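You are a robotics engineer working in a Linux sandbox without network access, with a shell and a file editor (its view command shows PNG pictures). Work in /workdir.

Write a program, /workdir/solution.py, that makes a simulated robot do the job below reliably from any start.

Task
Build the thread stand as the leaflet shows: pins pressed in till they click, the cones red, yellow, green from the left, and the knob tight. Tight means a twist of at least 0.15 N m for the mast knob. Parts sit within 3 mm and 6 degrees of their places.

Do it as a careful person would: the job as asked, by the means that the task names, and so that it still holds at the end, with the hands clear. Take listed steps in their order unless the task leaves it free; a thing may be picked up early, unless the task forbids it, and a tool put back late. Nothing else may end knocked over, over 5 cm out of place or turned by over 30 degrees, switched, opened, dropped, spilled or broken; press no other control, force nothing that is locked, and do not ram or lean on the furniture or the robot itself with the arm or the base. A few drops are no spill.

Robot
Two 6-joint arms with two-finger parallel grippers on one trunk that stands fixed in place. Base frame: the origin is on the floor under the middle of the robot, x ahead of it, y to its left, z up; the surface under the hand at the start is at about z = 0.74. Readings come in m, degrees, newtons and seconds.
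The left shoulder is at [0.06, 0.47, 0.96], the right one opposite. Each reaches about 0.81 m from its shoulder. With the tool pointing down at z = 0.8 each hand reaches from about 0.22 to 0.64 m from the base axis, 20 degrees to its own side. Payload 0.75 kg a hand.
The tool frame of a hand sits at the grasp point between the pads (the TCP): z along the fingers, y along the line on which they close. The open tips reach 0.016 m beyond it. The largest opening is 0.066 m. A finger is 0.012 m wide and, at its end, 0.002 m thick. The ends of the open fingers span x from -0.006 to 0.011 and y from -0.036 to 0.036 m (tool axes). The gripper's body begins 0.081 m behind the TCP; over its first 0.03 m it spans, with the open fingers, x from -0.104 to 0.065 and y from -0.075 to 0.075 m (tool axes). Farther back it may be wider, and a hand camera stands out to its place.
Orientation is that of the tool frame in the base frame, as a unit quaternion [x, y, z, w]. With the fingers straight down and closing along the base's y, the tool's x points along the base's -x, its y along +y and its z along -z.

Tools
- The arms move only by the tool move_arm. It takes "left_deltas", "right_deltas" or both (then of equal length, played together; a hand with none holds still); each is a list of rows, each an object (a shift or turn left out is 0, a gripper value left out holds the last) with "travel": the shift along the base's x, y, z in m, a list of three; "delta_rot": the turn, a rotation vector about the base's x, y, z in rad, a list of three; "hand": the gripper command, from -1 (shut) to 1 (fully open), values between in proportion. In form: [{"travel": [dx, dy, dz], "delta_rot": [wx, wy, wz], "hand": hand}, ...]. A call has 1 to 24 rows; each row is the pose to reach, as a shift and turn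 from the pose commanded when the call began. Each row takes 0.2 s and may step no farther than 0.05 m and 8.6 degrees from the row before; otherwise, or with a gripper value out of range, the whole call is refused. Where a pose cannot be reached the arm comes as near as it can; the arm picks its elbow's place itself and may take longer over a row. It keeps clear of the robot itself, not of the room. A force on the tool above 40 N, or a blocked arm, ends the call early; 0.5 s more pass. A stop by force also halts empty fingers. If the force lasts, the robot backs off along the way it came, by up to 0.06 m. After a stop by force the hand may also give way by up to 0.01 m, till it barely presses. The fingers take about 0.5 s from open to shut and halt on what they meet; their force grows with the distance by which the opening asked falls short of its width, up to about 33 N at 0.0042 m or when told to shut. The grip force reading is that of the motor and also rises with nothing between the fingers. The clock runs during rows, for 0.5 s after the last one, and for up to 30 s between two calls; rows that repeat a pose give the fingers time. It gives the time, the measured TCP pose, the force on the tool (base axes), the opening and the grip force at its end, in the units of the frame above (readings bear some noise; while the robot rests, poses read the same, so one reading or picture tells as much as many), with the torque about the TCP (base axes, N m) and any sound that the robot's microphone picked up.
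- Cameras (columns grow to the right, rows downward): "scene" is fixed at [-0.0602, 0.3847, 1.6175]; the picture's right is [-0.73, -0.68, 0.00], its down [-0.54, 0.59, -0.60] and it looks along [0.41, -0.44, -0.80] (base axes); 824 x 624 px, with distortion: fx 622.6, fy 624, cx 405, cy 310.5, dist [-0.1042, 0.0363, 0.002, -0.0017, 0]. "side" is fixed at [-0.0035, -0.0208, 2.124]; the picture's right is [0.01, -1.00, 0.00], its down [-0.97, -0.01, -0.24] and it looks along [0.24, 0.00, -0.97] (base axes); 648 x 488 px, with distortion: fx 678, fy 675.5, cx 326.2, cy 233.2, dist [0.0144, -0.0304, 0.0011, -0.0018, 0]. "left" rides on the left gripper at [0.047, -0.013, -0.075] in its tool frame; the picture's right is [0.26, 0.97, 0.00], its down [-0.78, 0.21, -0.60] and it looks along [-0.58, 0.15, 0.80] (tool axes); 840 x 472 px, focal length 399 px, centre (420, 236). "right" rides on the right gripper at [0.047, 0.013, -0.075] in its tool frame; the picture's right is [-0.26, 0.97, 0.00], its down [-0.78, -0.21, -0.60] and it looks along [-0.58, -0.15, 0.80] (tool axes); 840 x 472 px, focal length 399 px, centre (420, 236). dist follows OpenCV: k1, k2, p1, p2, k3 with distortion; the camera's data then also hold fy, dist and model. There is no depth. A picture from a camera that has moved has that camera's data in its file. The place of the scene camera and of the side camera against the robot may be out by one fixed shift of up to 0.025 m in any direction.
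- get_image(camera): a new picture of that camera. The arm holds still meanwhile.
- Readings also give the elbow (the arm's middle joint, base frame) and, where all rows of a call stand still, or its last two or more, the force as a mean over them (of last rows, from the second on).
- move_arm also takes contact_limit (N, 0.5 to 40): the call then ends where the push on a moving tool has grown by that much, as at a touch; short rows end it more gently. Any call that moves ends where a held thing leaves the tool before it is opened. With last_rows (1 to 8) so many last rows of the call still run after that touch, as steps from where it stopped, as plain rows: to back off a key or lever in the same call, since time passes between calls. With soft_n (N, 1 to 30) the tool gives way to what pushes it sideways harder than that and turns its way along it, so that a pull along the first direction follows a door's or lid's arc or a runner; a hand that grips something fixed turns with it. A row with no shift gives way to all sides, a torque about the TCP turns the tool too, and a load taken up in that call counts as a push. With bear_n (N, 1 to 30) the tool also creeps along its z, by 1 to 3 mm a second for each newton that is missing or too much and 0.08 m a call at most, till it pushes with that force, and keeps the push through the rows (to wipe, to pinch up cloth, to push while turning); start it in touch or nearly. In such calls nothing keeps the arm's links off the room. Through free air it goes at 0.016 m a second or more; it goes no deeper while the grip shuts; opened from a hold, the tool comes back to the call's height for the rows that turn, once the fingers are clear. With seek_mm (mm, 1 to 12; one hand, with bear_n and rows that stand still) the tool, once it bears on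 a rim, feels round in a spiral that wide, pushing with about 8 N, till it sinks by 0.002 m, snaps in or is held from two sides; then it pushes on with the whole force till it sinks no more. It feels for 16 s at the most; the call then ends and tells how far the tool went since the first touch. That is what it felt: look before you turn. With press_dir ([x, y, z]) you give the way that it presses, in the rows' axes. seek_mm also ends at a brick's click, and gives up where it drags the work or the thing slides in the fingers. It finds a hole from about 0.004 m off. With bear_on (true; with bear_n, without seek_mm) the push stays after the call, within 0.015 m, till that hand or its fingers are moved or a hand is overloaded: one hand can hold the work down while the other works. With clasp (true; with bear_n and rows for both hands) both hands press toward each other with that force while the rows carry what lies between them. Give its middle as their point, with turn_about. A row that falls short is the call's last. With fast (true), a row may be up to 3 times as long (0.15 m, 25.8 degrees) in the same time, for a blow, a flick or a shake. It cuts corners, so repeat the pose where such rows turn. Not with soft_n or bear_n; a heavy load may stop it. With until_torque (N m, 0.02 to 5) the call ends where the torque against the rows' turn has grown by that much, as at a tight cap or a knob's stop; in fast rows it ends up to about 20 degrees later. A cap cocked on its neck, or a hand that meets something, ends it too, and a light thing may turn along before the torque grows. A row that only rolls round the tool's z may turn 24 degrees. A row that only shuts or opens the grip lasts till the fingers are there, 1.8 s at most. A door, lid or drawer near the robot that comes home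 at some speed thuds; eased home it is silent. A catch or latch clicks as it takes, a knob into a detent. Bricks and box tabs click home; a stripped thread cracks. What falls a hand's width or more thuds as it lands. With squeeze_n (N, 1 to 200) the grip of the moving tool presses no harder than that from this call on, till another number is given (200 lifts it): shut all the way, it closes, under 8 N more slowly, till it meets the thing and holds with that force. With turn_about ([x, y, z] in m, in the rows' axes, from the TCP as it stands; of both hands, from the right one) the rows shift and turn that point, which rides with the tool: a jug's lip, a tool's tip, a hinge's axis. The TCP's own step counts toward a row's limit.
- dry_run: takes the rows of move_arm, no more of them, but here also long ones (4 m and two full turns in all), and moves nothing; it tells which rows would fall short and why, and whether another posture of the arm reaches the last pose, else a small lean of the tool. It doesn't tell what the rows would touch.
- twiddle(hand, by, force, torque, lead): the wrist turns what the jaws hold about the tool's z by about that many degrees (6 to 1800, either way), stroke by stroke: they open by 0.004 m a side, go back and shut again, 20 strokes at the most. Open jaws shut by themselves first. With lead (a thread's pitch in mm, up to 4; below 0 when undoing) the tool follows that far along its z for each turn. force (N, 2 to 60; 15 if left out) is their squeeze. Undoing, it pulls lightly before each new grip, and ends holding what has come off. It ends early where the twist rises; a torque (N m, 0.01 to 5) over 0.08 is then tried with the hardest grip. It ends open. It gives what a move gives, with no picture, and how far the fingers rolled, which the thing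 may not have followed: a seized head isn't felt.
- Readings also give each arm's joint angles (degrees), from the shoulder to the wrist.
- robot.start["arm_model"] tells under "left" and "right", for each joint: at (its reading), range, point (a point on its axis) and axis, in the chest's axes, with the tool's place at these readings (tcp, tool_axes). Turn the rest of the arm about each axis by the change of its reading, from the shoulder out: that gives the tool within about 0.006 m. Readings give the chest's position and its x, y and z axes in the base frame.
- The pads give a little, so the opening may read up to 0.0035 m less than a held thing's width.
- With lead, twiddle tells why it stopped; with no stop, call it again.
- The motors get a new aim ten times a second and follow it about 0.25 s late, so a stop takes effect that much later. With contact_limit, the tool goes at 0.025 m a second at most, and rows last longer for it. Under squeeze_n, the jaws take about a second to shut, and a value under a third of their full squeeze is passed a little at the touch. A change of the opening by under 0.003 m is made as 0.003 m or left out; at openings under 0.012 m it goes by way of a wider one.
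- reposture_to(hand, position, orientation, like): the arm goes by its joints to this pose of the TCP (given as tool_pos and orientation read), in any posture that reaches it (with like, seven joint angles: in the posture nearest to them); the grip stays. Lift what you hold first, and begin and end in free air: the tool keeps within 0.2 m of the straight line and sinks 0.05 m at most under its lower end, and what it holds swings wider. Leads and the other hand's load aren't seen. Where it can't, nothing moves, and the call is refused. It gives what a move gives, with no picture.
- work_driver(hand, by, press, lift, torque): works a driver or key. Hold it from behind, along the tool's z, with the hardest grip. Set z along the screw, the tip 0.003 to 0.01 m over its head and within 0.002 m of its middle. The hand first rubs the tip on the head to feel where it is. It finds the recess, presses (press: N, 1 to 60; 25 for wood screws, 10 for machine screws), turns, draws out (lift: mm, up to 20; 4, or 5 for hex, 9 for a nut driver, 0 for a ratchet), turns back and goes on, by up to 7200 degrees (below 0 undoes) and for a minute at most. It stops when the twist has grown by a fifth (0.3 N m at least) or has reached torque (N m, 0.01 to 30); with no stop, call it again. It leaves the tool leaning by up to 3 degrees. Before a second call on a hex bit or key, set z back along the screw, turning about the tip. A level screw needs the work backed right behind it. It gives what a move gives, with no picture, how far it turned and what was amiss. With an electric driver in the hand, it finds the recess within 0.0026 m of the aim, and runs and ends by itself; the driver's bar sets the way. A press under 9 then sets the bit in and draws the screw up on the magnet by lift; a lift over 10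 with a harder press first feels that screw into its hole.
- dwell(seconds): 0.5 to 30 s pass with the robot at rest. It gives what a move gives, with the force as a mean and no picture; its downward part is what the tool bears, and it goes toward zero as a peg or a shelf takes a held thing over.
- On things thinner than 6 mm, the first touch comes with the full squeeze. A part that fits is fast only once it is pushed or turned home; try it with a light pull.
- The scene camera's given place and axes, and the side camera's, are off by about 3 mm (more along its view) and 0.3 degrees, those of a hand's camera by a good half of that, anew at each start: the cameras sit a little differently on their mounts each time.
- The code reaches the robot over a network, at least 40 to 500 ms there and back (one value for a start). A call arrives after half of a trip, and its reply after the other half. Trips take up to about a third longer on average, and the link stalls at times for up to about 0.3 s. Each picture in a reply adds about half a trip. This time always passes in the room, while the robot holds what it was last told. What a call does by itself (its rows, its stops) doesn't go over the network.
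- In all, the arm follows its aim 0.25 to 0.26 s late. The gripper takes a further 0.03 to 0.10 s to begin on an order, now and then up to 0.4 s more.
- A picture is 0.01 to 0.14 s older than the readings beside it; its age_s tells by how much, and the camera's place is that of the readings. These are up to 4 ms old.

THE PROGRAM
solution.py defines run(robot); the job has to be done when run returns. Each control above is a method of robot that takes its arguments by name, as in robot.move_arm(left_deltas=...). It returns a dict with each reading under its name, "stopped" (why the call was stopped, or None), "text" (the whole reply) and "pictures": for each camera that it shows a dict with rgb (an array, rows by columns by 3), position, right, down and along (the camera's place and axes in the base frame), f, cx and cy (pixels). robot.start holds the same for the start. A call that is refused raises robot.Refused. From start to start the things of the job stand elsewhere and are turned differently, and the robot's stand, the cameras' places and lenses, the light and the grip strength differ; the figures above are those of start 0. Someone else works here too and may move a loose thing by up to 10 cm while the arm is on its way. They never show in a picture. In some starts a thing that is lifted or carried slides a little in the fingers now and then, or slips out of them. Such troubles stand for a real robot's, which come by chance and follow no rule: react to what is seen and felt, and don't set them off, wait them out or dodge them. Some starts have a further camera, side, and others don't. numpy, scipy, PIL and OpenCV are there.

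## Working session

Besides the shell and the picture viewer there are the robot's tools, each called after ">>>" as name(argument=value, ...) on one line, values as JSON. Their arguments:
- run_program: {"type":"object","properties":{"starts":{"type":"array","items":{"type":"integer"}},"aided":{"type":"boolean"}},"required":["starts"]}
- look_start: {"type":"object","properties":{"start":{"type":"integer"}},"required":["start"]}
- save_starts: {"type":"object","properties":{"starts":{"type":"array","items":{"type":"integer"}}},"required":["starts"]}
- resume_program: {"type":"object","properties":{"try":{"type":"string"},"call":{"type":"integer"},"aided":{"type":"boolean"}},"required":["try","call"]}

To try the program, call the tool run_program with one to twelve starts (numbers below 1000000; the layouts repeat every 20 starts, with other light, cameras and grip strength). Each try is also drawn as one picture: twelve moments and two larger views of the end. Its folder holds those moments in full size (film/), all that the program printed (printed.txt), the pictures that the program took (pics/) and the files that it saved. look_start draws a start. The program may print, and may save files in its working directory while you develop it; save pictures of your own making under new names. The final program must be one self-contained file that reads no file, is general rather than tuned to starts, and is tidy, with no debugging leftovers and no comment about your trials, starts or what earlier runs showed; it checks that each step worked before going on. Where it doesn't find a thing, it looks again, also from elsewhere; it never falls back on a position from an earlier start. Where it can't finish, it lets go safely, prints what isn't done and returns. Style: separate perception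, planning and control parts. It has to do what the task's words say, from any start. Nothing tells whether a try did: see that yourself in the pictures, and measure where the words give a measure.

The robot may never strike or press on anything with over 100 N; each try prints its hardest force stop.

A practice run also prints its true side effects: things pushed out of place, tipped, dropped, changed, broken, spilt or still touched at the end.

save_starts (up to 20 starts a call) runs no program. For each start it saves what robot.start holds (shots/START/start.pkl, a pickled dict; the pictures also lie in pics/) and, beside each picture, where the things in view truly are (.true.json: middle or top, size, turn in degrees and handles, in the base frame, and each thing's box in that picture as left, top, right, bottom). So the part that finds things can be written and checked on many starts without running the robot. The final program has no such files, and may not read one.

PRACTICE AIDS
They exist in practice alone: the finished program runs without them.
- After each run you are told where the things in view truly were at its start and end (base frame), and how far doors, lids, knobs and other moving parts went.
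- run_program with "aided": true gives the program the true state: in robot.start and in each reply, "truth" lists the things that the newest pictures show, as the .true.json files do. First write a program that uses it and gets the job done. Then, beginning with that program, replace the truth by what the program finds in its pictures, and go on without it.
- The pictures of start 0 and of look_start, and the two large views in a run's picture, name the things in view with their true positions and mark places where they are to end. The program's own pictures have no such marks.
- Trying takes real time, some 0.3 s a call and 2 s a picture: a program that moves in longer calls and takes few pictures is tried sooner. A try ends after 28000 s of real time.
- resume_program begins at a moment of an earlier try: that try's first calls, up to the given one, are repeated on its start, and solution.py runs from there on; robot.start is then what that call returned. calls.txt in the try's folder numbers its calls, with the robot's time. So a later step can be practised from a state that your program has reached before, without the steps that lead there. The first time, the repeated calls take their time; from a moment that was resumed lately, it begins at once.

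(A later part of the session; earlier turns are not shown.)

```bash
cd /workdir; cat src/00_head.py src/10_kit.py
```

```text
"""Builds the thread stand: pins, holders, cones, mast, thread guide and knob.

The file runs from the bottom layer up: geometry, the kit's shapes, perception, arm
calibration, planning, control, and the job itself. Lengths are in metres. Places are in the
stand frame: origin on the board under the middle of the base plate, x toward the mast socket,
y to the left, z up.
"""
from collections import namedtuple
from itertools import takewhile

import cv2
import numpy as np
from scipy.linalg import block_diag
from scipy.spatial.transform import Rotation

MM = 0.001
DEG = np.pi / 180
X, Y, Z = np.eye(3)


class Setback(Exception):
    """A step did not work out; the message says what was seen or felt."""


# ==================================================================================================
# Geometry
# ==================================================================================================

def unit(v):
    v = np.asarray(v, float)
    return v / np.maximum(np.linalg.norm(v, axis=-1, keepdims=True), 1e-12)


def norm(v):
    return float(np.linalg.norm(v))


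def skew(v):
    return np.array([[0, -v[2], v[1]], [v[2], 0, -v[0]], [-v[1], v[0], 0]])


def turn(w):
    """The rotation matrix of a rotation vector."""
    angle = norm(w)
    if angle < 1e-12:
        return np.eye(3)
    k = skew(w) / angle
    return np.eye(3) + np.sin(angle) * k + (1 - np.cos(angle)) * k @ k


def rotvec(rotation):
    return Rotation.from_matrix(rotation).as_rotvec()


def pose(place=(0, 0, 0), rotation=None):
    t = np.eye(4)
    t[:3, 3] = place
    if rotation is not None:
        t[:3, :3] = rotation
    return t


def inverse(t):
    return pose(-t[:3, :3].T @ t[:3, 3], t[:3, :3].T)


def carry(t, points):
    return np.asarray(points) @ t[:3, :3].T + t[:3, 3]


def shifted(t, shift):
    return pose(t[:3, 3] + shift, t[:3, :3])


def swung(t, centre, w):
    """The pose t turned by the rotation vector w about a point."""
    r = turn(w)
    return pose(centre + r @ (t[:3, 3] - centre), r @ t[:3, :3])


def nudged(t, twist):
    """The pose t shifted by twist[:3] and turned about its own origin by twist[3:]."""
    return pose(t[:3, 3] + twist[:3], turn(twist[3:]) @ t[:3, :3])


def gap(to, origin):
    """The twist that nudges one pose onto another."""
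    return np.r_[to[:3, 3] - origin[:3, 3], rotvec(to[:3, :3] @ origin[:3, :3].T)]


def lever(arm):
    """Maps a twist about one point to the same motion about a point that lies `arm` from it."""
    m = np.eye(6)
    m[:3, 3:] = -skew(arm)
    return m


def spread(shift, angle):
    """A twist covariance from standard deviations in millimetres and degrees."""
    return np.diag(np.r_[np.broadcast_to(shift, 3) * MM, np.broadcast_to(angle, 3) * DEG] ** 2)


def heading(t):
    return np.arctan2(t[1, 0], t[0, 0])


def lean(t):
    """The angle between a pose's z axis and the vertical."""
    return np.arccos(np.clip(t[2, 2], -1, 1))


def wrapped(angle, period=2 * np.pi):
    return (angle + period / 2) % period - period / 2


# ==================================================================================================
# The shapes of the kit and of the grippers
# ==================================================================================================

BOARD_HEIGHT = 0.749                      # of the board's top over the floor
BOARD_MIDDLE = np.array([8.2, 0, -0.6]) * MM
BOARD_HALF = np.array([165, 400]) * MM
PLATE_HALF = np.array([64, 135]) * MM
PLATE_TOP = 15.6 * MM
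HOLES = [np.array([-20 * MM, y * MM, PLATE_TOP]) for y in (85, 0, -85)]       # from the left
HOLE_RADIUS = 4.15 * MM
SOCKET = np.array([43, 0, 45.7]) * MM
SOCKET_OUTER, SOCKET_INNER = 12.45 * MM, 9 * MM                               # half widths

# One finger in the tool frame, with y counted outward from the face that grips.
FINGER_EDGES = np.array([[[-1.43, -0.05, 16.25], [-14.54, 3.58, -20]],
                         [[-1.43, -0.05, 16.25], [8.5, -0.02, 16.27]],
                         [[8.8, 5.03, 12.3], [14.54, 16.08, -15]]]) * MM
FINGER_HULLS = [np.array([[-1.5, 0, 16.3], [8.5, 0, 16.3], [8.5, 3, 16.3], [-31, 8, -66],
                          [-31, 45, -66], [21, 29, -47], [21, 5, -47]]) * MM,
                np.array([[28, 5, -44], [32, 6, -50], [29, 24, -45], [33, 25, -51], [20, 7, -59],
                          [20, 27, -59], [0, 9, -68], [0, 30, -68], [18, 5, -42],
                          [20, 27, -44]]) * MM]
TIP = np.array([3.5, 0, 16.25]) * MM      # between the ends of the fingers
FULL_OPENING = 66 * MM


GRIPPER_BOXES = np.array([[[-104, -75, -111], [65, 75, -81]], [[-104, -45, -150], [45, 45, -111]],
                          [[-45, -45, -240], [45, 45, -150]]]) * MM

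# A box, or a cylinder about its z axis, by the pose of its middle and its half sizes.
Solid = namedtuple("Solid", "pose half is_round")


def box(low, high, frame=np.eye(4)):
    low, high = np.asarray(low, float), np.asarray(high, float)
    return Solid(frame @ pose((low + high) / 2), (high - low) / 2, False)


def cylinder(radius, bottom, top):
    return Solid(pose(Z * (bottom + top) / 2), np.array([radius, radius, (top - bottom) / 2]), True)


def surface_points(solid, step):
    """Points all over a solid's surface."""
    axes = [np.linspace(-half, half, int(np.ceil(2 * half / step)) + 1) for half in solid.half]
    if solid.is_round:
        points = np.vstack([ring(z * Z, solid.half[0], 12)[:, :3] for z in axes[2]])
    else:
        points = np.stack(np.meshgrid(*axes), -1).reshape(-1, 3)
        points = points[np.isclose(np.abs(points), solid.half).any(1)]
    return carry(solid.pose, points)


def finger_points(points, sign, opening):
    return points * [1, sign, 1] + sign * opening / 2 * Y


def gripper_points(opening):
    """Points all over a gripper, in its tool frame."""
    parts = np.linspace(0, 1, 9)[:, None, None]
    hull = FINGER_HULLS[0]
    finger = np.vstack([((1 - parts) * hull[[0, 1, 2, 2, 0]] + parts * hull[[3, 6, 4, 5, 4]]).reshape(-1, 3),
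                        FINGER_HULLS[1]])
    return np.vstack([finger_points(finger, sign, opening) for sign in (1, -1)]
                     + [surface_points(box(*corners), step * MM)
                        for corners, step in zip(GRIPPER_BOXES, (16, 30, 30))])


def gripper_solids(tool, opening):
    fingers = [box([-33 * MM, -opening / 2 - 45 * MM, -81 * MM], [33 * MM, opening / 2 + 45 * MM, -15 * MM], tool),
               box([-14 * MM, -opening / 2 - 16 * MM, -15 * MM], [15 * MM, opening / 2 + 16 * MM, TIP[2]], tool)]
    return fingers + [box(*corners, tool) for corners in GRIPPER_BOXES]


# What always stands there: the bench, the plate and its socket. The arms also keep out of the
# space behind the board, where the leaflet leans, and of that beside it.
FIXTURES = [box([-0.4, -0.9, -0.2], [0.6, 0.9, 0]),
            box([*-PLATE_HALF, 0], [*PLATE_HALF, PLATE_TOP]),
            box([SOCKET[0] - SOCKET_OUTER, -SOCKET_OUTER, 0], [SOCKET[0] + SOCKET_OUTER, SOCKET_OUTER, SOCKET[2]]),
            box([0, -0.23, 0], [0.2, 0.23, 0.34], pose([0.178, 0, -0.009], turn(Y * 25 * DEG))),
            box([-0.3, 0.425, 0], [0.4, 0.9, 0.13])]


def camera_mount(side):
    """The nominal pose of a hand's camera in its tool frame; side is 1 for left, -1 for right."""
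    along = unit([-0.5762, 0.1533 * side, 0.8028])
    right = unit([0.2565 * side, 0.9665, 0])
    right = unit(right - along * (right @ along))
    return pose([0.047, -0.01254 * side, -0.0751], np.c_[right, np.cross(along, right), along])


# An edge is sampled as rows of (point, tangent, direction that leads off the surface).
def line(a, b, outward, count):
    a, b = np.asarray(a, float), np.asarray(b, float)
    along = 0.04 + 0.92 * (np.arange(count) + 0.5) / count
    return np.hstack([a + np.outer(along, b - a), np.tile(unit(b - a), (count, 1)),
                      np.tile(outward, (count, 1))])


def ring(centre, radius, count, start=0.0, end=2 * np.pi):
    angle = start + (np.arange(count) + 0.5) * (end - start) / count
    out = np.c_[np.cos(angle), np.sin(angle), np.zeros(count)]
    return np.hstack([centre + radius * out, np.cross(Z, out), out])


def rectangle(centre, half, step):
    """The four sides of a level rectangle."""
    hx, hy = np.broadcast_to(half, 2)
    return [line(centre + s * a - b, centre + s * a + b, unit(s * a), max(3, int(2 * norm(b) / step)))
            for a, b in ((hx * X, hy * Y), (hy * Y, hx * X)) for s in (1, -1)]


def facing(edge, eye):
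    """The cosine between the wall under a sampled edge and the line of sight to it."""
    return (unit(eye - edge[:, :3]) * edge[:, 6:]).sum(1)


def prism_edges(foot, top, eye, step):
    """The edges in sight of a convex body between two level polygons, given counter-clockwise."""
    walls = unit(np.cross(np.roll(foot, -1, 0) - foot, top - foot))
    edges = [np.empty((0, 9))]
    for i, wall in enumerate(walls):
        after = (i + 1) % len(foot)
        for a, b, other in ((top[i], top[after], Z), (foot[i], foot[after], -Z), (foot[i], top[i], walls[i - 1])):
            sights = np.array([wall, other]) @ unit(eye - (a + b) / 2)
            if sights.prod() < 0 or (sights.min() > 0.12 and wall @ other < 0.5):
                edges.append(line(a, b, unit(wall + other), max(2, int(norm(b - a) / step))))
    return np.vstack(edges)


def polygon(width, corners, height):
    """The corners of a regular polygon of a width across its flats, with a flat toward x."""
    return ring(height * Z, width / 2 / np.cos(np.pi / corners), corners)[:, :3]


def box_edges(solid, eye, step):
    foot, top = (carry(solid.pose, solid.half * [[1, 1, z], [-1, 1, z], [-1, -1, z], [1, -1, z]]) for z in (-1, 1))
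    return prism_edges(foot, top, eye, step)


def flanks(bottom, top, eye, count):
    """The two straight outlines of a frustum, whose ends are given as (radius, height)."""
    (r0, z0), (r1, z1) = np.array([bottom, top]) * MM
    at_eye = r0 + (r1 - r0) * (eye[2] - z0) / (z1 - z0)
    half = np.arccos(np.clip(at_eye / max(norm(eye[:2]), 1e-6), -1, 1))
    ways = [turn(Z * (np.arctan2(eye[1], eye[0]) + sign * half)) @ X for sign in (1, -1)]
    edges = np.vstack([line(r0 * way + z0 * Z, r1 * way + z1 * Z, way, count) for way in ways])
    return edges if 0.1 < half < np.pi - 0.1 else edges[:0]


def rim(radius, height, face, eye, count):
    """What is in sight of the rim of a round end that faces up (1) or down (-1)."""
    edge = ring(height * MM * Z, radius * MM, count)
    return edge if face * unit(eye - height * MM * Z)[2] > 0.15 else edge[facing(edge, eye) > 0.1]


def mouth(edge, eye):
    """The edge of a hole in a part's top, if the top is in sight."""
    return edge if unit(eye - edge[0, :3])[2] > 0.3 else edge[:0]


# ---- the parts: each has its origin in the middle of its foot, and z up as it is fitted -----------

PIN_LENGTH, PEG_LENGTH = 87 * MM, 11 * MM
HOLDER_HEIGHT, CONE_HEIGHT, KNOB_HEIGHT, GUIDE_HEIGHT = 30 * MM, 105 * MM, 16 * MM, 8.6 * MM
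MAST_SHOULDER, MAST_STUB, MAST_LENGTH = 184.5 * MM, 192.5 * MM, 206 * MM
EYES = [np.array([-63, y, 0]) * MM for y in (85, 0, -85)]
GUIDE_BAR = box([-12 * MM, -100 * MM, 0], [12 * MM, 100 * MM, GUIDE_HEIGHT])
GUIDE_ARMS = [box(eye + [8 * MM, -3 * MM, 0], [-12 * MM, eye[1] + 3 * MM, GUIDE_HEIGHT]) for eye in EYES]
GUIDE_RINGS = [Solid(pose(eye + GUIDE_HEIGHT / 2 * Z), np.array([8 * MM, 8 * MM, GUIDE_HEIGHT / 2]), True)
               for eye in EYES]
MAST_BOXES = [box([-7 * MM, -7 * MM, 0], [7 * MM, 7 * MM, MAST_SHOULDER]),
              box([-4.7 * MM, -4.7 * MM, MAST_SHOULDER], [4.7 * MM, 4.7 * MM, MAST_STUB])]


def pin_edges(eye):
    return [rim(3.8, 87, 1, eye, 16), flanks((6, 80), (3.8, 87), eye, 3), flanks((6, 12), (6, 80), eye, 16),
            rim(6, 11, -1, eye, 10), flanks((4, 1), (4, 9), eye, 3), rim(3.6, 0, -1, eye, 10)]


def holder_edges(eye):
    bore = polygon(12.4 * MM, 8, HOLDER_HEIGHT)
    bore = np.vstack([line(a, b, unit((a + b) * [1, 1, 0]), 2) for a, b in zip(bore, np.roll(bore, 1, 0))])
    return [prism_edges(polygon(36.3 * MM, 8, 0), polygon(29.7 * MM, 8, HOLDER_HEIGHT), eye, 3.5 * MM), mouth(bore, eye)]


def cone_edges(eye):
    return [flanks((27.9, 13), (20.3, 91), eye, 20), rim(12.8, 105, 1, eye, 20),
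            mouth(ring(CONE_HEIGHT * Z, 9.7 * MM, 20), eye)]


def mast_edges(eye):
    return [box_edges(MAST_BOXES[0], eye, 4.5 * MM), box_edges(MAST_BOXES[1], eye, 2 * MM),
            flanks((2.4, 194), (2.4, 205), eye, 8)]


def guide_edges(eye):
    top = GUIDE_HEIGHT * Z
    edges = [box_edges(GUIDE_BAR, eye, 6 * MM), mouth(np.vstack(rectangle(top, 5.05 * MM, 2.5 * MM)), eye)]
    for arm, centre in zip(GUIDE_ARMS, EYES):
        lengthwise = box_edges(arm, eye, 7 * MM)
        edges += [lengthwise[np.abs(lengthwise[:, 3]) > 0.9],
                  ring(centre + top, 8 * MM, 10, 0.6, 2 * np.pi - 0.6), mouth(ring(centre + top, 3.5 * MM, 8), eye)]
    return edges


def knob_edges(eye):
    return [rim(14.4, 16, 1, eye, 36), flanks((14.8, 0), (14.8, 16), eye, 4), rim(13.6, 0, -1, eye, 12),
            mouth(ring(KNOB_HEIGHT * Z, 2.9 * MM, 8), eye)]


# `repeat` is the turn about z after which a part looks the same (0 if it is round).
Kind = namedtuple("Kind", "name solids edges repeat")

PIN = Kind("pin", [cylinder(4 * MM, 0, PIN_LENGTH), cylinder(6 * MM, PEG_LENGTH, 83 * MM)], pin_edges, 0)
HOLDER = Kind("holder", [cylinder(19 * MM, 0, 15 * MM), cylinder(16.5 * MM, 0, HOLDER_HEIGHT)], holder_edges, np.pi / 4)
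CONE = Kind("cone", [cylinder(r * MM, 0, z * MM) for r, z in ((28, 35), (25.5, 58), (23, 80), (21, 96), (13, 105))],
            cone_edges, 0)
MAST = Kind("mast", MAST_BOXES + [cylinder(2.5 * MM, MAST_STUB, MAST_LENGTH)], mast_edges, np.pi / 2)
GUIDE = Kind("thread guide", [GUIDE_BAR] + GUIDE_ARMS + GUIDE_RINGS, guide_edges, 2 * np.pi)
KNOB = Kind("knob", [cylinder(15 * MM, 0, KNOB_HEIGHT)], knob_edges, 0)

# A way for a part to rest: its pose but for place and heading, the level cuts through it by which
# it is spotted, as (height in mm, colour, whether the colour ends there), and what it rests on.
Stance = namedtuple("Stance", "pose cuts supports")


def stances(kind, colour):
    rails = [box([-0.1, -0.03, 0], [0.1, 0.03, 10 * MM])]
    return {"pin": [Stance(pose(3.3 * MM * Z), [(90, colour, True)], [box([-0.02, -0.03, 0], [0.02, 0.03, 14 * MM])])],
            "holder": [Stance(pose(), [(29.5, colour, True)], [])],
            "cone": [Stance(pose(), [(14, colour, False), (50, colour, False), (88, colour, False),
                                     (104.5, "black", True)], [])],
            "mast": [Stance(pose([-MAST_LENGTH / 2, 0, 17 * MM], turn(Y * np.pi / 2)),
                            [(23.5, colour, True), (19, colour, True)], rails)],
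            "thread guide": [Stance(pose(10 * MM * Z), [(18, colour, True)], placed(rails, pose(rotation=turn(Z * np.pi / 2))))],
            "knob": [Stance(pose(), [(15.5, colour, True)], [])]}[kind.name]


def placed(solids, t):
    return [solid._replace(pose=t @ solid.pose) for solid in solids]


def distances(points, solids):
    """The distance from each point to the nearest solid; below zero inside it."""
    least = np.ones(len(points))
    for solid in solids:
        local = np.abs(carry(inverse(solid.pose), points))
        if solid.is_round:
            local[:, 0], local[:, 1] = np.hypot(local[:, 0], local[:, 1]), 0
        over = local - solid.half
        least = np.minimum(least, np.linalg.norm(np.maximum(over, 0), axis=1) + np.minimum(over.max(1), 0))
    return least


def blocked(eye, points, solids, swell=0.0):
    """Which points lie behind or inside a solid, as seen from a place."""
    hit = np.zeros(len(points), bool)
    for solid in solids:
        local, half = inverse(solid.pose), solid.half + swell
        start = carry(local, eye)
        run = carry(local, points) - start + 1e-12
        bounds = np.sort([(-half - start) / run, (half - start) / run], axis=0)
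        if solid.is_round:
            flat = (run[:, :2] ** 2).sum(1)
            nearest = -(run[:, :2] @ start[:2]) / flat
            chord = np.sqrt(np.maximum(nearest ** 2 - (start[:2] @ start[:2] - half[0] ** 2) / flat, 0))
            bounds[:, :, :2] = np.array([nearest - chord, nearest + chord])[..., None]
        hit |= np.maximum(bounds[0].max(1), 0) < np.minimum(bounds[1].min(1), 1)
    return hit
```

```bash
cd /workdir; cat src/20_perception.py
```

```text
# ==================================================================================================
# Perception: pictures, and fitting shapes to their edges
# ==================================================================================================

# A set of sampled edges. Going outward over them, the named channel of the picture rises
# (sign 1), falls (-1) or just changes (0).
Trace = namedtuple("Trace", "edges channel sign")
Fit = namedtuple("Fit", "pose information found expected")

# Each colour is a list of soft limits (tone, value that rules it out, value that allows it). The
# tones are the logarithms of red over green, blue over green and brightness, less those of wood.
RED, BLUE, BRIGHT = range(3)
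USUAL_WOOD = (0.1, -0.22, 5.2)
GREY = [(BLUE, 0.07, 0.17), (RED, -0.24, -0.17), (RED, 0.06, -0.01)]
COLOURS = {"grey": GREY,
           "white": GREY + [(BRIGHT, -0.1, 0.12)],
           "dark": [(BLUE, 0.0, 0.1), (RED, -0.28, -0.2), (RED, 0.15, 0.05), (BRIGHT, -0.3, -0.55)],
           "black": [(BRIGHT, -1.0, -1.5), (RED, 0.8, 0.6), (RED, -0.45, -0.3)],
           "red": [(RED, 0.6, 0.85)],
           "green": [(RED, -0.35, -0.55), (BLUE, 0.05, -0.1)],
           "yellow": [(BLUE, -0.55, -0.8), (RED, 0.3, 0.2)],
           "orange": [(RED, 0.12, 0.22), (RED, 0.85, 0.7), (BLUE, -0.12, -0.28)]}


class View:
    """One picture and the pose of its camera, with a mask and solids that hide parts of the scene."""

    def __init__(self, picture):
        self.rgb = picture["rgb"].astype(np.float32)
        self.size = np.array(self.rgb.shape[1::-1])
        self.focal = np.array([picture["f"], picture.get("fy", picture["f"])])
        self.centre = np.array([picture["cx"], picture["cy"]]) - 0.5
        self.distortion = np.asarray(picture.get("dist", np.zeros(5)), float)
        axes = np.array([picture["right"], picture["down"], picture["along"]]).T
        self.read_pose = pose(picture["position"], Rotation.from_matrix(axes).as_matrix())
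        self.pose = self.read_pose
        self.hidden = np.zeros(self.rgb.shape[:2], np.uint8)
        self.taken = np.zeros_like(self.hidden)           # the pixels of parts that have been recognised
        self.screens, self.arm_screens = [], []
        self.is_placed = False
        self.channels = {"colour": self.rgb}

    @property
    def eye(self):
        return self.pose[:3, 3]

    def channel(self, name):
        """The picture as one quantity; the colour ratios do not depend on shading."""
        if name not in self.channels:
            r, g, b = cv2.split(cv2.GaussianBlur(self.rgb, (0, 0), 0.7) + 10)
            self.channels["light"] = 60 * np.log((r + g + b) / 3 + 10)
            self.channels["blue"] = 400 * np.clip((b - r) / (b + r), -0.2, 0.12)
        return self.channels[name]

    def likeness(self, colour):
        """How much each pixel is of a colour, from 0 to 1, judged against the board's wood."""
        if "tones" not in self.channels:
            r, g, b = cv2.split(np.log(cv2.GaussianBlur(self.rgb, (0, 0), 0.8) + 8))
            tones = np.dstack([r - g, b - g, (r + g + b) / 3])
            board = surface_points(box([-0.15, -0.39, MM], [0.16, 0.39, MM]), 10 * MM)
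            board = board[(np.abs(board[:, :2]) > PLATE_HALF).any(1)]
            pixels = np.rint(self.project(board[self.sees(board)])).astype(int)
            wood = np.median(tones[pixels[:, 1], pixels[:, 0]], axis=0) if len(pixels) > 20 else USUAL_WOOD
            self.channels["tones"] = tones - np.float32(wood)
        tones = self.channels["tones"]
        return np.prod([np.clip((tones[..., tone] - no) / (yes - no), 0, 1) for tone, no, yes in COLOURS[colour]], 0)

    def project(self, points):
        local = (np.asarray(points) - self.eye) @ self.pose[:3, :3]
        flat = local[..., :2] / np.maximum(local[..., 2:], 2 * MM)
        if self.distortion.any():
            k1, k2, p1, p2, k3 = self.distortion
            x, y = flat[..., 0], flat[..., 1]
            rr = np.minimum(x * x + y * y, 1.2)
            gain = 1 + rr * (k1 + rr * (k2 + rr * k3))
            flat = np.stack([x * gain + 2 * p1 * x * y + p2 * (rr + 2 * x * x),
                             y * gain + 2 * p2 * x * y + p1 * (rr + 2 * y * y)], -1)
        return flat * self.focal + self.centre

    def rays(self, pixels):
        flat = (np.asarray(pixels, float).reshape(-1, 1, 2) - self.centre) / self.focal
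        flat = cv2.undistortPoints(flat, np.eye(3), self.distortion)[:, 0]
        return unit(np.c_[flat, np.ones(len(flat))] @ self.pose[:3, :3].T)

    def on_level(self, pixels, height):
        """Where the rays through some pixels meet a level plane."""
        rays = self.rays(pixels)
        return self.eye + rays * ((height - self.eye[2]) / np.minimum(rays[:, 2:], -1e-3))

    def shows(self, pixels):
        """Which pixels lie inside the picture and are not masked."""
        inside = ((pixels > 2) & (pixels < self.size - 3)).all(-1)
        at = np.clip(np.rint(pixels), 0, self.size - 1).astype(int)
        return inside & (self.hidden[at[..., 1], at[..., 0]] == 0)

    def sees(self, points):
        """Which points are in the picture and in plain sight."""
        ahead = (points - self.eye) @ self.pose[:3, 2] > 10 * MM
        return ahead & self.shows(self.project(points)) & ~blocked(self.eye, points, self.screens)

    def sample(self, image, pixels):
        at = np.asarray(pixels, np.float32)
        return cv2.remap(image, at[..., 0], at[..., 1], cv2.INTER_LINEAR,
                         borderMode=cv2.BORDER_REPLICATE)

    def mask(self, mask, points, margin):
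        """Marks in a mask the convex body spanned by some points."""
        ahead = points[(points - self.eye) @ self.pose[:3, 2] > 4 * MM]
        if len(ahead) >= 3:
            hull = cv2.convexHull(np.clip(self.project(ahead), -9000, 9000).astype(np.int32))
            cv2.fillConvexPoly(mask, hull, 1)
            cv2.polylines(mask, [hull], True, 1, 2 * margin)

    def normals(self, edges, t):
        """The pixels of sampled edges at the pose t, and their outward normals in the picture."""
        at = self.project(carry(t, edges[:, :3]))
        along = unit(self.project(carry(t, edges[:, :3] + 1e-4 * edges[:, 3:6])) - at)
        outward = self.project(carry(t, edges[:, :3] + 1e-4 * edges[:, 6:])) - at
        normal = along[:, ::-1] * [1, -1]
        return at, normal * np.where((normal * outward).sum(1) < 0, -1, 1)[:, None]


def match_edges(view, trace, t, reach):
    """Looks across each sampled edge for the step in the picture that belongs to it.

    Returns the model points, pixels and normals of the matches, and how many were in sight.
    """
    edges = trace.edges[view.sees(carry(t, trace.edges[:, :3]))]
    if not len(edges):
        return np.empty((0, 3)), np.empty((0, 2)), np.empty((0, 2)), 0
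    at, normal = view.normals(edges, t)
    offsets = np.arange(-reach - 1.5, reach + 1.6, 0.5)
    across = at[:, None] + offsets[:, None] * normal[:, None]
    along = (normal[:, ::-1] * [1, -1])[:, None]
    profile = sum(view.sample(view.channel(trace.channel), across + s * along) for s in (-1, 0, 1)) / 3
    step, offsets = profile[:, 4:] - profile[:, :-4], offsets[2:-2]
    if step.ndim == 3:
        step = np.linalg.norm(step, axis=2) / 1.7
    else:
        step = step * trace.sign if trace.sign else np.abs(step)
    before, here, after = step[:, :-2], step[:, 1:-1], step[:, 2:]
    score = np.where((here >= before) & (here >= after) & (here > 5), here, 0)
    best = np.argmax(score * np.exp(-0.5 * (offsets[1:-1] / reach) ** 2), axis=1)
    pick = np.arange(len(at)), best
    bend = np.minimum(before[pick] - 2 * here[pick] + after[pick], -1e-6)
    pixels = at + normal * (offsets[best + 1] + 0.25 * (before[pick] - after[pick]) / bend)[:, None]
    good = (score[pick] > 0) & view.shows(pixels)
    return edges[good, :3], pixels[good], normal[good], len(edges)


def fit_shape(views, shape, guess, covariance, reaches, start=None):
    """Fits the pose of a rigid shape to one or more views, with a prior about `guess`.

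    shape(eye) lists the traces seen from a point in the shape's own frame. The edges are
    looked for within each of the `reaches` (pixels) in turn.
    """
    t = guess if start is None else start
    prior = np.linalg.inv(covariance)
    for reach in reaches:
        matches = [(view, match_edges(view, trace, t, reach)) for view in views
                   for trace in shape(carry(inverse(t), view.eye))]
        scale = max(reach / 3, 0.8)
        for _ in range(4):
            misses, slopes = [np.empty(0)], [np.empty((0, 6))]
            for view, (points, pixels, normals, _) in matches:
                points = carry(t, points)
                at = view.project(points)
                slope = np.stack([((view.project(points + 1e-5 * axis) - at) * normals).sum(1) / 1e-5
                                  for axis in (X, Y, Z)], 1)
                misses.append(((at - pixels) * normals).sum(1))
                slopes.append(np.hstack([slope, np.cross(points - t[:3, 3], slope)]))
            miss, slope = np.concatenate(misses), np.vstack(slopes)
            weight = 1 / (1 + (miss / scale) ** 2) ** 2 / scale ** 2
            information = slope.T @ (slope * weight[:, None])
            t = nudged(t, -np.linalg.solve(information + prior,
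                                           slope.T @ (weight * miss) + prior @ gap(t, guess)))
    return Fit(t, information, int((np.abs(miss) < 1.2).sum()), sum(m[3] for _, m in matches))


def best_shift(view, traces, poses, span, stride=2):
    """Slides a shape's outline over the picture, at each of some poses, to where it fits best.

    Returns the best of the poses, the shift in pixels and the mean edge strength there.
    """
    gradients = {}
    for name in {trace.channel for trace in traces}:
        smooth = cv2.GaussianBlur(view.channel(name), (0, 0), stride)
        gradient = np.stack([cv2.Sobel(smooth, cv2.CV_32F, 1, 0), cv2.Sobel(smooth, cv2.CV_32F, 0, 1)], -1)
        gradient *= ((view.hidden == 0) / (np.linalg.norm(gradient, axis=2) + 20))[..., None]
        gradients[name] = np.pad(gradient, ((1, 1), (1, 1), (0, 0)))
    steps = np.arange(-span, span + 1, stride)
    shifts = np.stack(np.meshgrid(steps, steps), -1).reshape(-1, 2)
    results = []
    for t in poses:
        score, count = np.zeros(len(shifts)), 1
        for trace in traces:
            at, normal = view.normals(trace.edges, t)
            near = ((at > -span) & (at < view.size + span)).all(1)
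            cell = np.clip(np.rint(at[near]).astype(int) + shifts[:, None] + 1, 0, view.size + 1)
            rise = (gradients[trace.channel][cell[..., 1], cell[..., 0]] * normal[near]).sum(2)
            score += (rise * trace.sign if trace.sign else np.abs(rise)).sum(1)
            count += view.shows(at).sum()
        results.append((score.max(), t, shifts[score.argmax()], count))
    score, t, shift, count = max(results, key=lambda result: result[0])
    return t, shift, score / count


# ---- the fingers, and the landmarks that place a camera -------------------------------------------

def finger_shape(opening, channel):
    edges = [line(*finger_points(edge, sign, opening), outward, count) for sign in (1, -1)
             for edge, outward, count in zip(FINGER_EDGES, (-sign * Y, -sign * Y, Z), (16, 6, 14))]
    return lambda eye: [Trace(np.vstack(edges), channel, int(channel == "light"))]


def find_mount(view, side, opening):
    """The true pose of a hand's camera in the tool frame, from the fingers in its picture."""
    view.pose = camera_mount(side)
    to_tool = lever(-view.eye)
    covariance = to_tool @ spread(1.2, 0.17) @ to_tool.T
    traces = finger_shape(opening, "light")(view.eye)
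    _, shift, _ = best_shift(view, traces, [pose()], 24)
    sideways = view.pose[:3, :2] @ (shift / view.focal) * norm(TIP - view.eye)
    rough = fit_shape([view], finger_shape(opening, "light"), pose(), covariance, (8, 5, 3), pose(sideways))
    fit = fit_shape([view], finger_shape(opening, "colour"), pose(), covariance, (2, 2), rough.pose)
    if fit.found < 0.6 * fit.expected:
        return Fit(view.pose, np.linalg.inv(spread(1.2, 0.17)), 0, fit.expected)
    return fit._replace(pose=inverse(fit.pose) @ view.pose,
                        information=to_tool.T @ (fit.information / 4 + np.linalg.inv(covariance)) @ to_tool)


def hide_fingers(view, tool, opening, margin=7):
    for sign in (1, -1):
        for hull in FINGER_HULLS:
            view.mask(view.hidden, carry(tool, finger_points(hull, sign, opening)), margin)


def find_plate(view):
    """Roughly where the stand seems to be in a picture: a blue rectangle with wood around it."""
    cell = 4 * MM
    x, y = np.meshgrid(np.arange(-0.35, 0.35, cell), np.arange(-0.45, 0.45, cell))
    ground = np.stack([x, y, np.full_like(x, PLATE_TOP)], -1)
    pixels = view.project(ground)
    seen = view.shows(pixels)
    blue = view.sample(view.channel("blue"), pixels)
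    if seen.mean() < 0.1:
        return None
    blue = np.float32(np.tanh((blue - np.mean(np.percentile(blue[seen], [10, 90]))) / 15) * seen)
    around = np.stack(np.meshgrid(*[np.arange(-48, 49) * cell] * 2), -1)
    results = []
    for yaw in np.radians(np.arange(-24, 25, 4)):
        beyond = (np.abs(around @ turn(Z * yaw)[:2, :2]) - PLATE_HALF).max(-1)
        inside, border = beyond < 0, (beyond > 8 * MM) & (beyond < 40 * MM)
        score = cv2.filter2D(blue, -1, np.float32(inside / inside.sum() - border / border.sum()),
                             borderType=cv2.BORDER_CONSTANT)
        results.append((score.max(), ground.reshape(-1, 3)[score.argmax()], yaw))
    score, place, yaw = max(results, key=lambda result: result[0])
    return pose(place - PLATE_TOP * Z, turn(Z * yaw)) if score > 0.7 else None


def board_rim(eye):
    rim = np.vstack(rectangle(BOARD_MIDDLE, BOARD_HALF, 14 * MM))
    behind_leaflet = (rim[:, 6] > 0.5) & (np.abs(rim[:, 1]) < 0.24)
    return rim[(facing(rim, eye) < 0) & ~behind_leaflet]


def rough_landmarks(eye, near_level=None):
    """The outlines of the blue plate on the wooden board, and of the board on the table.

    The plate's colour may end at the top or at the foot of a wall that faces the camera, so those
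    edges are taken at `near_level`, or left out.
    """
    plate = np.vstack(rectangle(PLATE_TOP * Z, PLATE_HALF, 8 * MM))
    near = facing(plate, eye) > 0.05
    if near_level is None:
        plate = plate[~near]
    else:
        plate[near, 2] = near_level
    holes = np.vstack([ring(hole, HOLE_RADIUS, 8) for hole in HOLES])
    return [Trace(plate, "blue", -1), Trace(np.vstack([board_rim(eye), holes]), "blue", 1)]


def fine_landmarks(eye):
    """The sharp edges of the plate, its holes and its socket, and the rim of the board."""
    plate = np.vstack(rectangle(PLATE_TOP * Z, PLATE_HALF, 7 * MM))
    side = facing(plate, eye)
    edges = [plate[(side < 0) | (side > 0.12)], board_rim(eye)]
    edges += [ring(hole, HOLE_RADIUS, 10) for hole in HOLES]
    edges += rectangle(SOCKET, SOCKET_OUTER, 5 * MM) + rectangle(SOCKET, SOCKET_INNER, 5 * MM)
    return [Trace(np.vstack(edges), "colour", 0)]


def find_camera(view, covariance):
    """Fits a camera's pose to the landmarks, given the covariance of its present pose.

    The fit's information matrix is that of a twist of the camera.
    """
    predicted = view.pose
    to_origin = lever(-view.eye)
    prior = to_origin @ covariance @ to_origin.T
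    sigma = np.sqrt(np.diag(covariance))
    doubt = view.focal[0] * (sigma[3:].max() + sigma[:3].max() / max(view.eye[2], 0.1))
    seen = find_plate(view) if doubt > 12 else None
    fits = []
    for reaches, level in (((), None), ((12, 8, 5), None), ((24, 16, 10, 5), PLATE_TOP), ((24, 16, 10, 5), 0.0)):
        rough = pose() if seen is None else seen
        if reaches:
            rough = fit_shape([view], lambda eye: rough_landmarks(eye, level), pose(), prior, reaches, rough).pose
        fits.append(fit_shape([view], fine_landmarks, pose(), prior, (6, 4, 2.5, 2), rough))
        if fits[-1].found > 0.9 * fits[-1].expected:
            break
    best = max(fits, key=lambda fit: fit.found)
    # A much weaker prior leaves the picture's own word, which is what the calibration needs.
    fit = fit_shape([view], fine_landmarks, best.pose, 100 * prior, (2,))
    return fit._replace(pose=inverse(fit.pose) @ predicted,
                        information=to_origin.T @ fit.information @ to_origin)


# ---- the parts ------------------------------------------------------------------------------------

def part_shape(kind):
    def shape(eye):
        edges = np.vstack(kind.edges(eye))
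        hidden = blocked(eye, edges[:, :3], kind.solids, -2.6 * MM if kind.solids[0].is_round else -0.4 * MM)
        return [Trace(edges[~hidden], "colour", 0)]
    return shape


def fit_part(views, kind, guess, covariance, reaches=(9, 6, 4, 2.5, 2)):
    """Fits a part's pose near a guess; the turn of a round part about its axis is left alone."""
    if not kind.repeat:
        free = np.eye(6)
        free[3:, 3:] -= 0.999 * np.outer(guess[:3, 2], guess[:3, 2])
        covariance = free @ covariance @ free
    return fit_shape(views, part_shape(kind), guess, covariance, reaches)


def spot(views, kind, stance, count):
    """The likeliest places for a part to rest, by the colours on level cuts through it."""
    cell = 2 * MM
    x, y = np.meshgrid(np.arange(-0.19, 0.23, cell), np.arange(-0.44, 0.44, cell))
    solids = placed(kind.solids, stance.pose)
    steps = int(np.linalg.norm(np.vstack([surface_points(s, 0.05) for s in solids])[:, :2], axis=1).max() / cell) + 8
    around = np.stack(np.meshgrid(*[np.arange(-steps, steps + 1) * cell] * 2, [0.0]), -1).reshape(-1, 3)
    oblong = kind is GUIDE or 0.1 < lean(stance.pose) < 3
    yaws = np.radians(np.arange(0, 360 if oblong else 1, 5))
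    scores = np.zeros((len(yaws), *x.shape), np.float32)
    for height, colour, bordered in stance.cuts:
        level = np.stack([x, y, np.full_like(x, height * MM)], -1)
        total, weight = np.zeros(x.shape, np.float32), np.full(x.shape, 0.2, np.float32)
        for view in views:
            pixels = view.project(level)
            seen = view.shows(pixels) & (view.sample(view.taken, pixels) == 0)
            seen = seen * np.minimum(0.3 / np.linalg.norm(level - view.eye, axis=2), 1.2) ** 3
            total += view.sample(view.likeness(colour), pixels) * seen
            weight += seen
        cut = [s for s in solids if distances(s.pose[None, :3, 3] * [1, 1, 0] + height * MM * Z, [s])[0] < 0]
        for score, yaw in zip(scores, yaws):
            beyond = distances(around @ turn(Z * yaw) + height * MM * Z, cut).reshape(2 * steps + 1, -1)
            inside, border = beyond < 0, (beyond > 4 * MM) & (beyond < 14 * MM)
            score += cv2.filter2D(total / weight, -1, np.float32(inside / inside.sum() - bordered * border / border.sum()),
                                  borderType=cv2.BORDER_CONSTANT) / len(stance.cuts)
    on_board = (np.abs(np.dstack([x, y]) - BOARD_MIDDLE[:2]) < BOARD_HALF).all(2)
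    best, turns = scores.max(0) * on_board, yaws[scores.argmax(0)]
    places = []
    while len(places) < count and best.max() > 0.2:
        at = np.unravel_index(best.argmax(), best.shape)
        places.append(pose([x[at], y[at], 0], turn(Z * turns[at])))
        best[np.hypot(x - x[at], y - y[at]) < 12 * MM] = 0
    return places


def match(fit):
    """How well a fit is borne out: the share of its edges that were found, less for few edges."""
    return fit.found / (fit.expected + 12)


def fit_resting(views, kind, guess, shift=5):
    """Fits a part that rests on something level, trying the turns that its colours cannot tell."""
    guesses = [guess]
    if kind is HOLDER:
        guesses = [guess @ pose(rotation=turn(Z * angle)) for angle in np.radians([0, 15, 30])]
    elif kind is MAST and lean(guess) > 1:
        guesses.append(swung(guess, carry(guess, MAST_LENGTH / 2 * Z), Z * np.pi))
    return max((fit_part(views, kind, t, spread([shift, shift, 0.4], [0.3, 0.3, 6])) for t in guesses), key=match)
```

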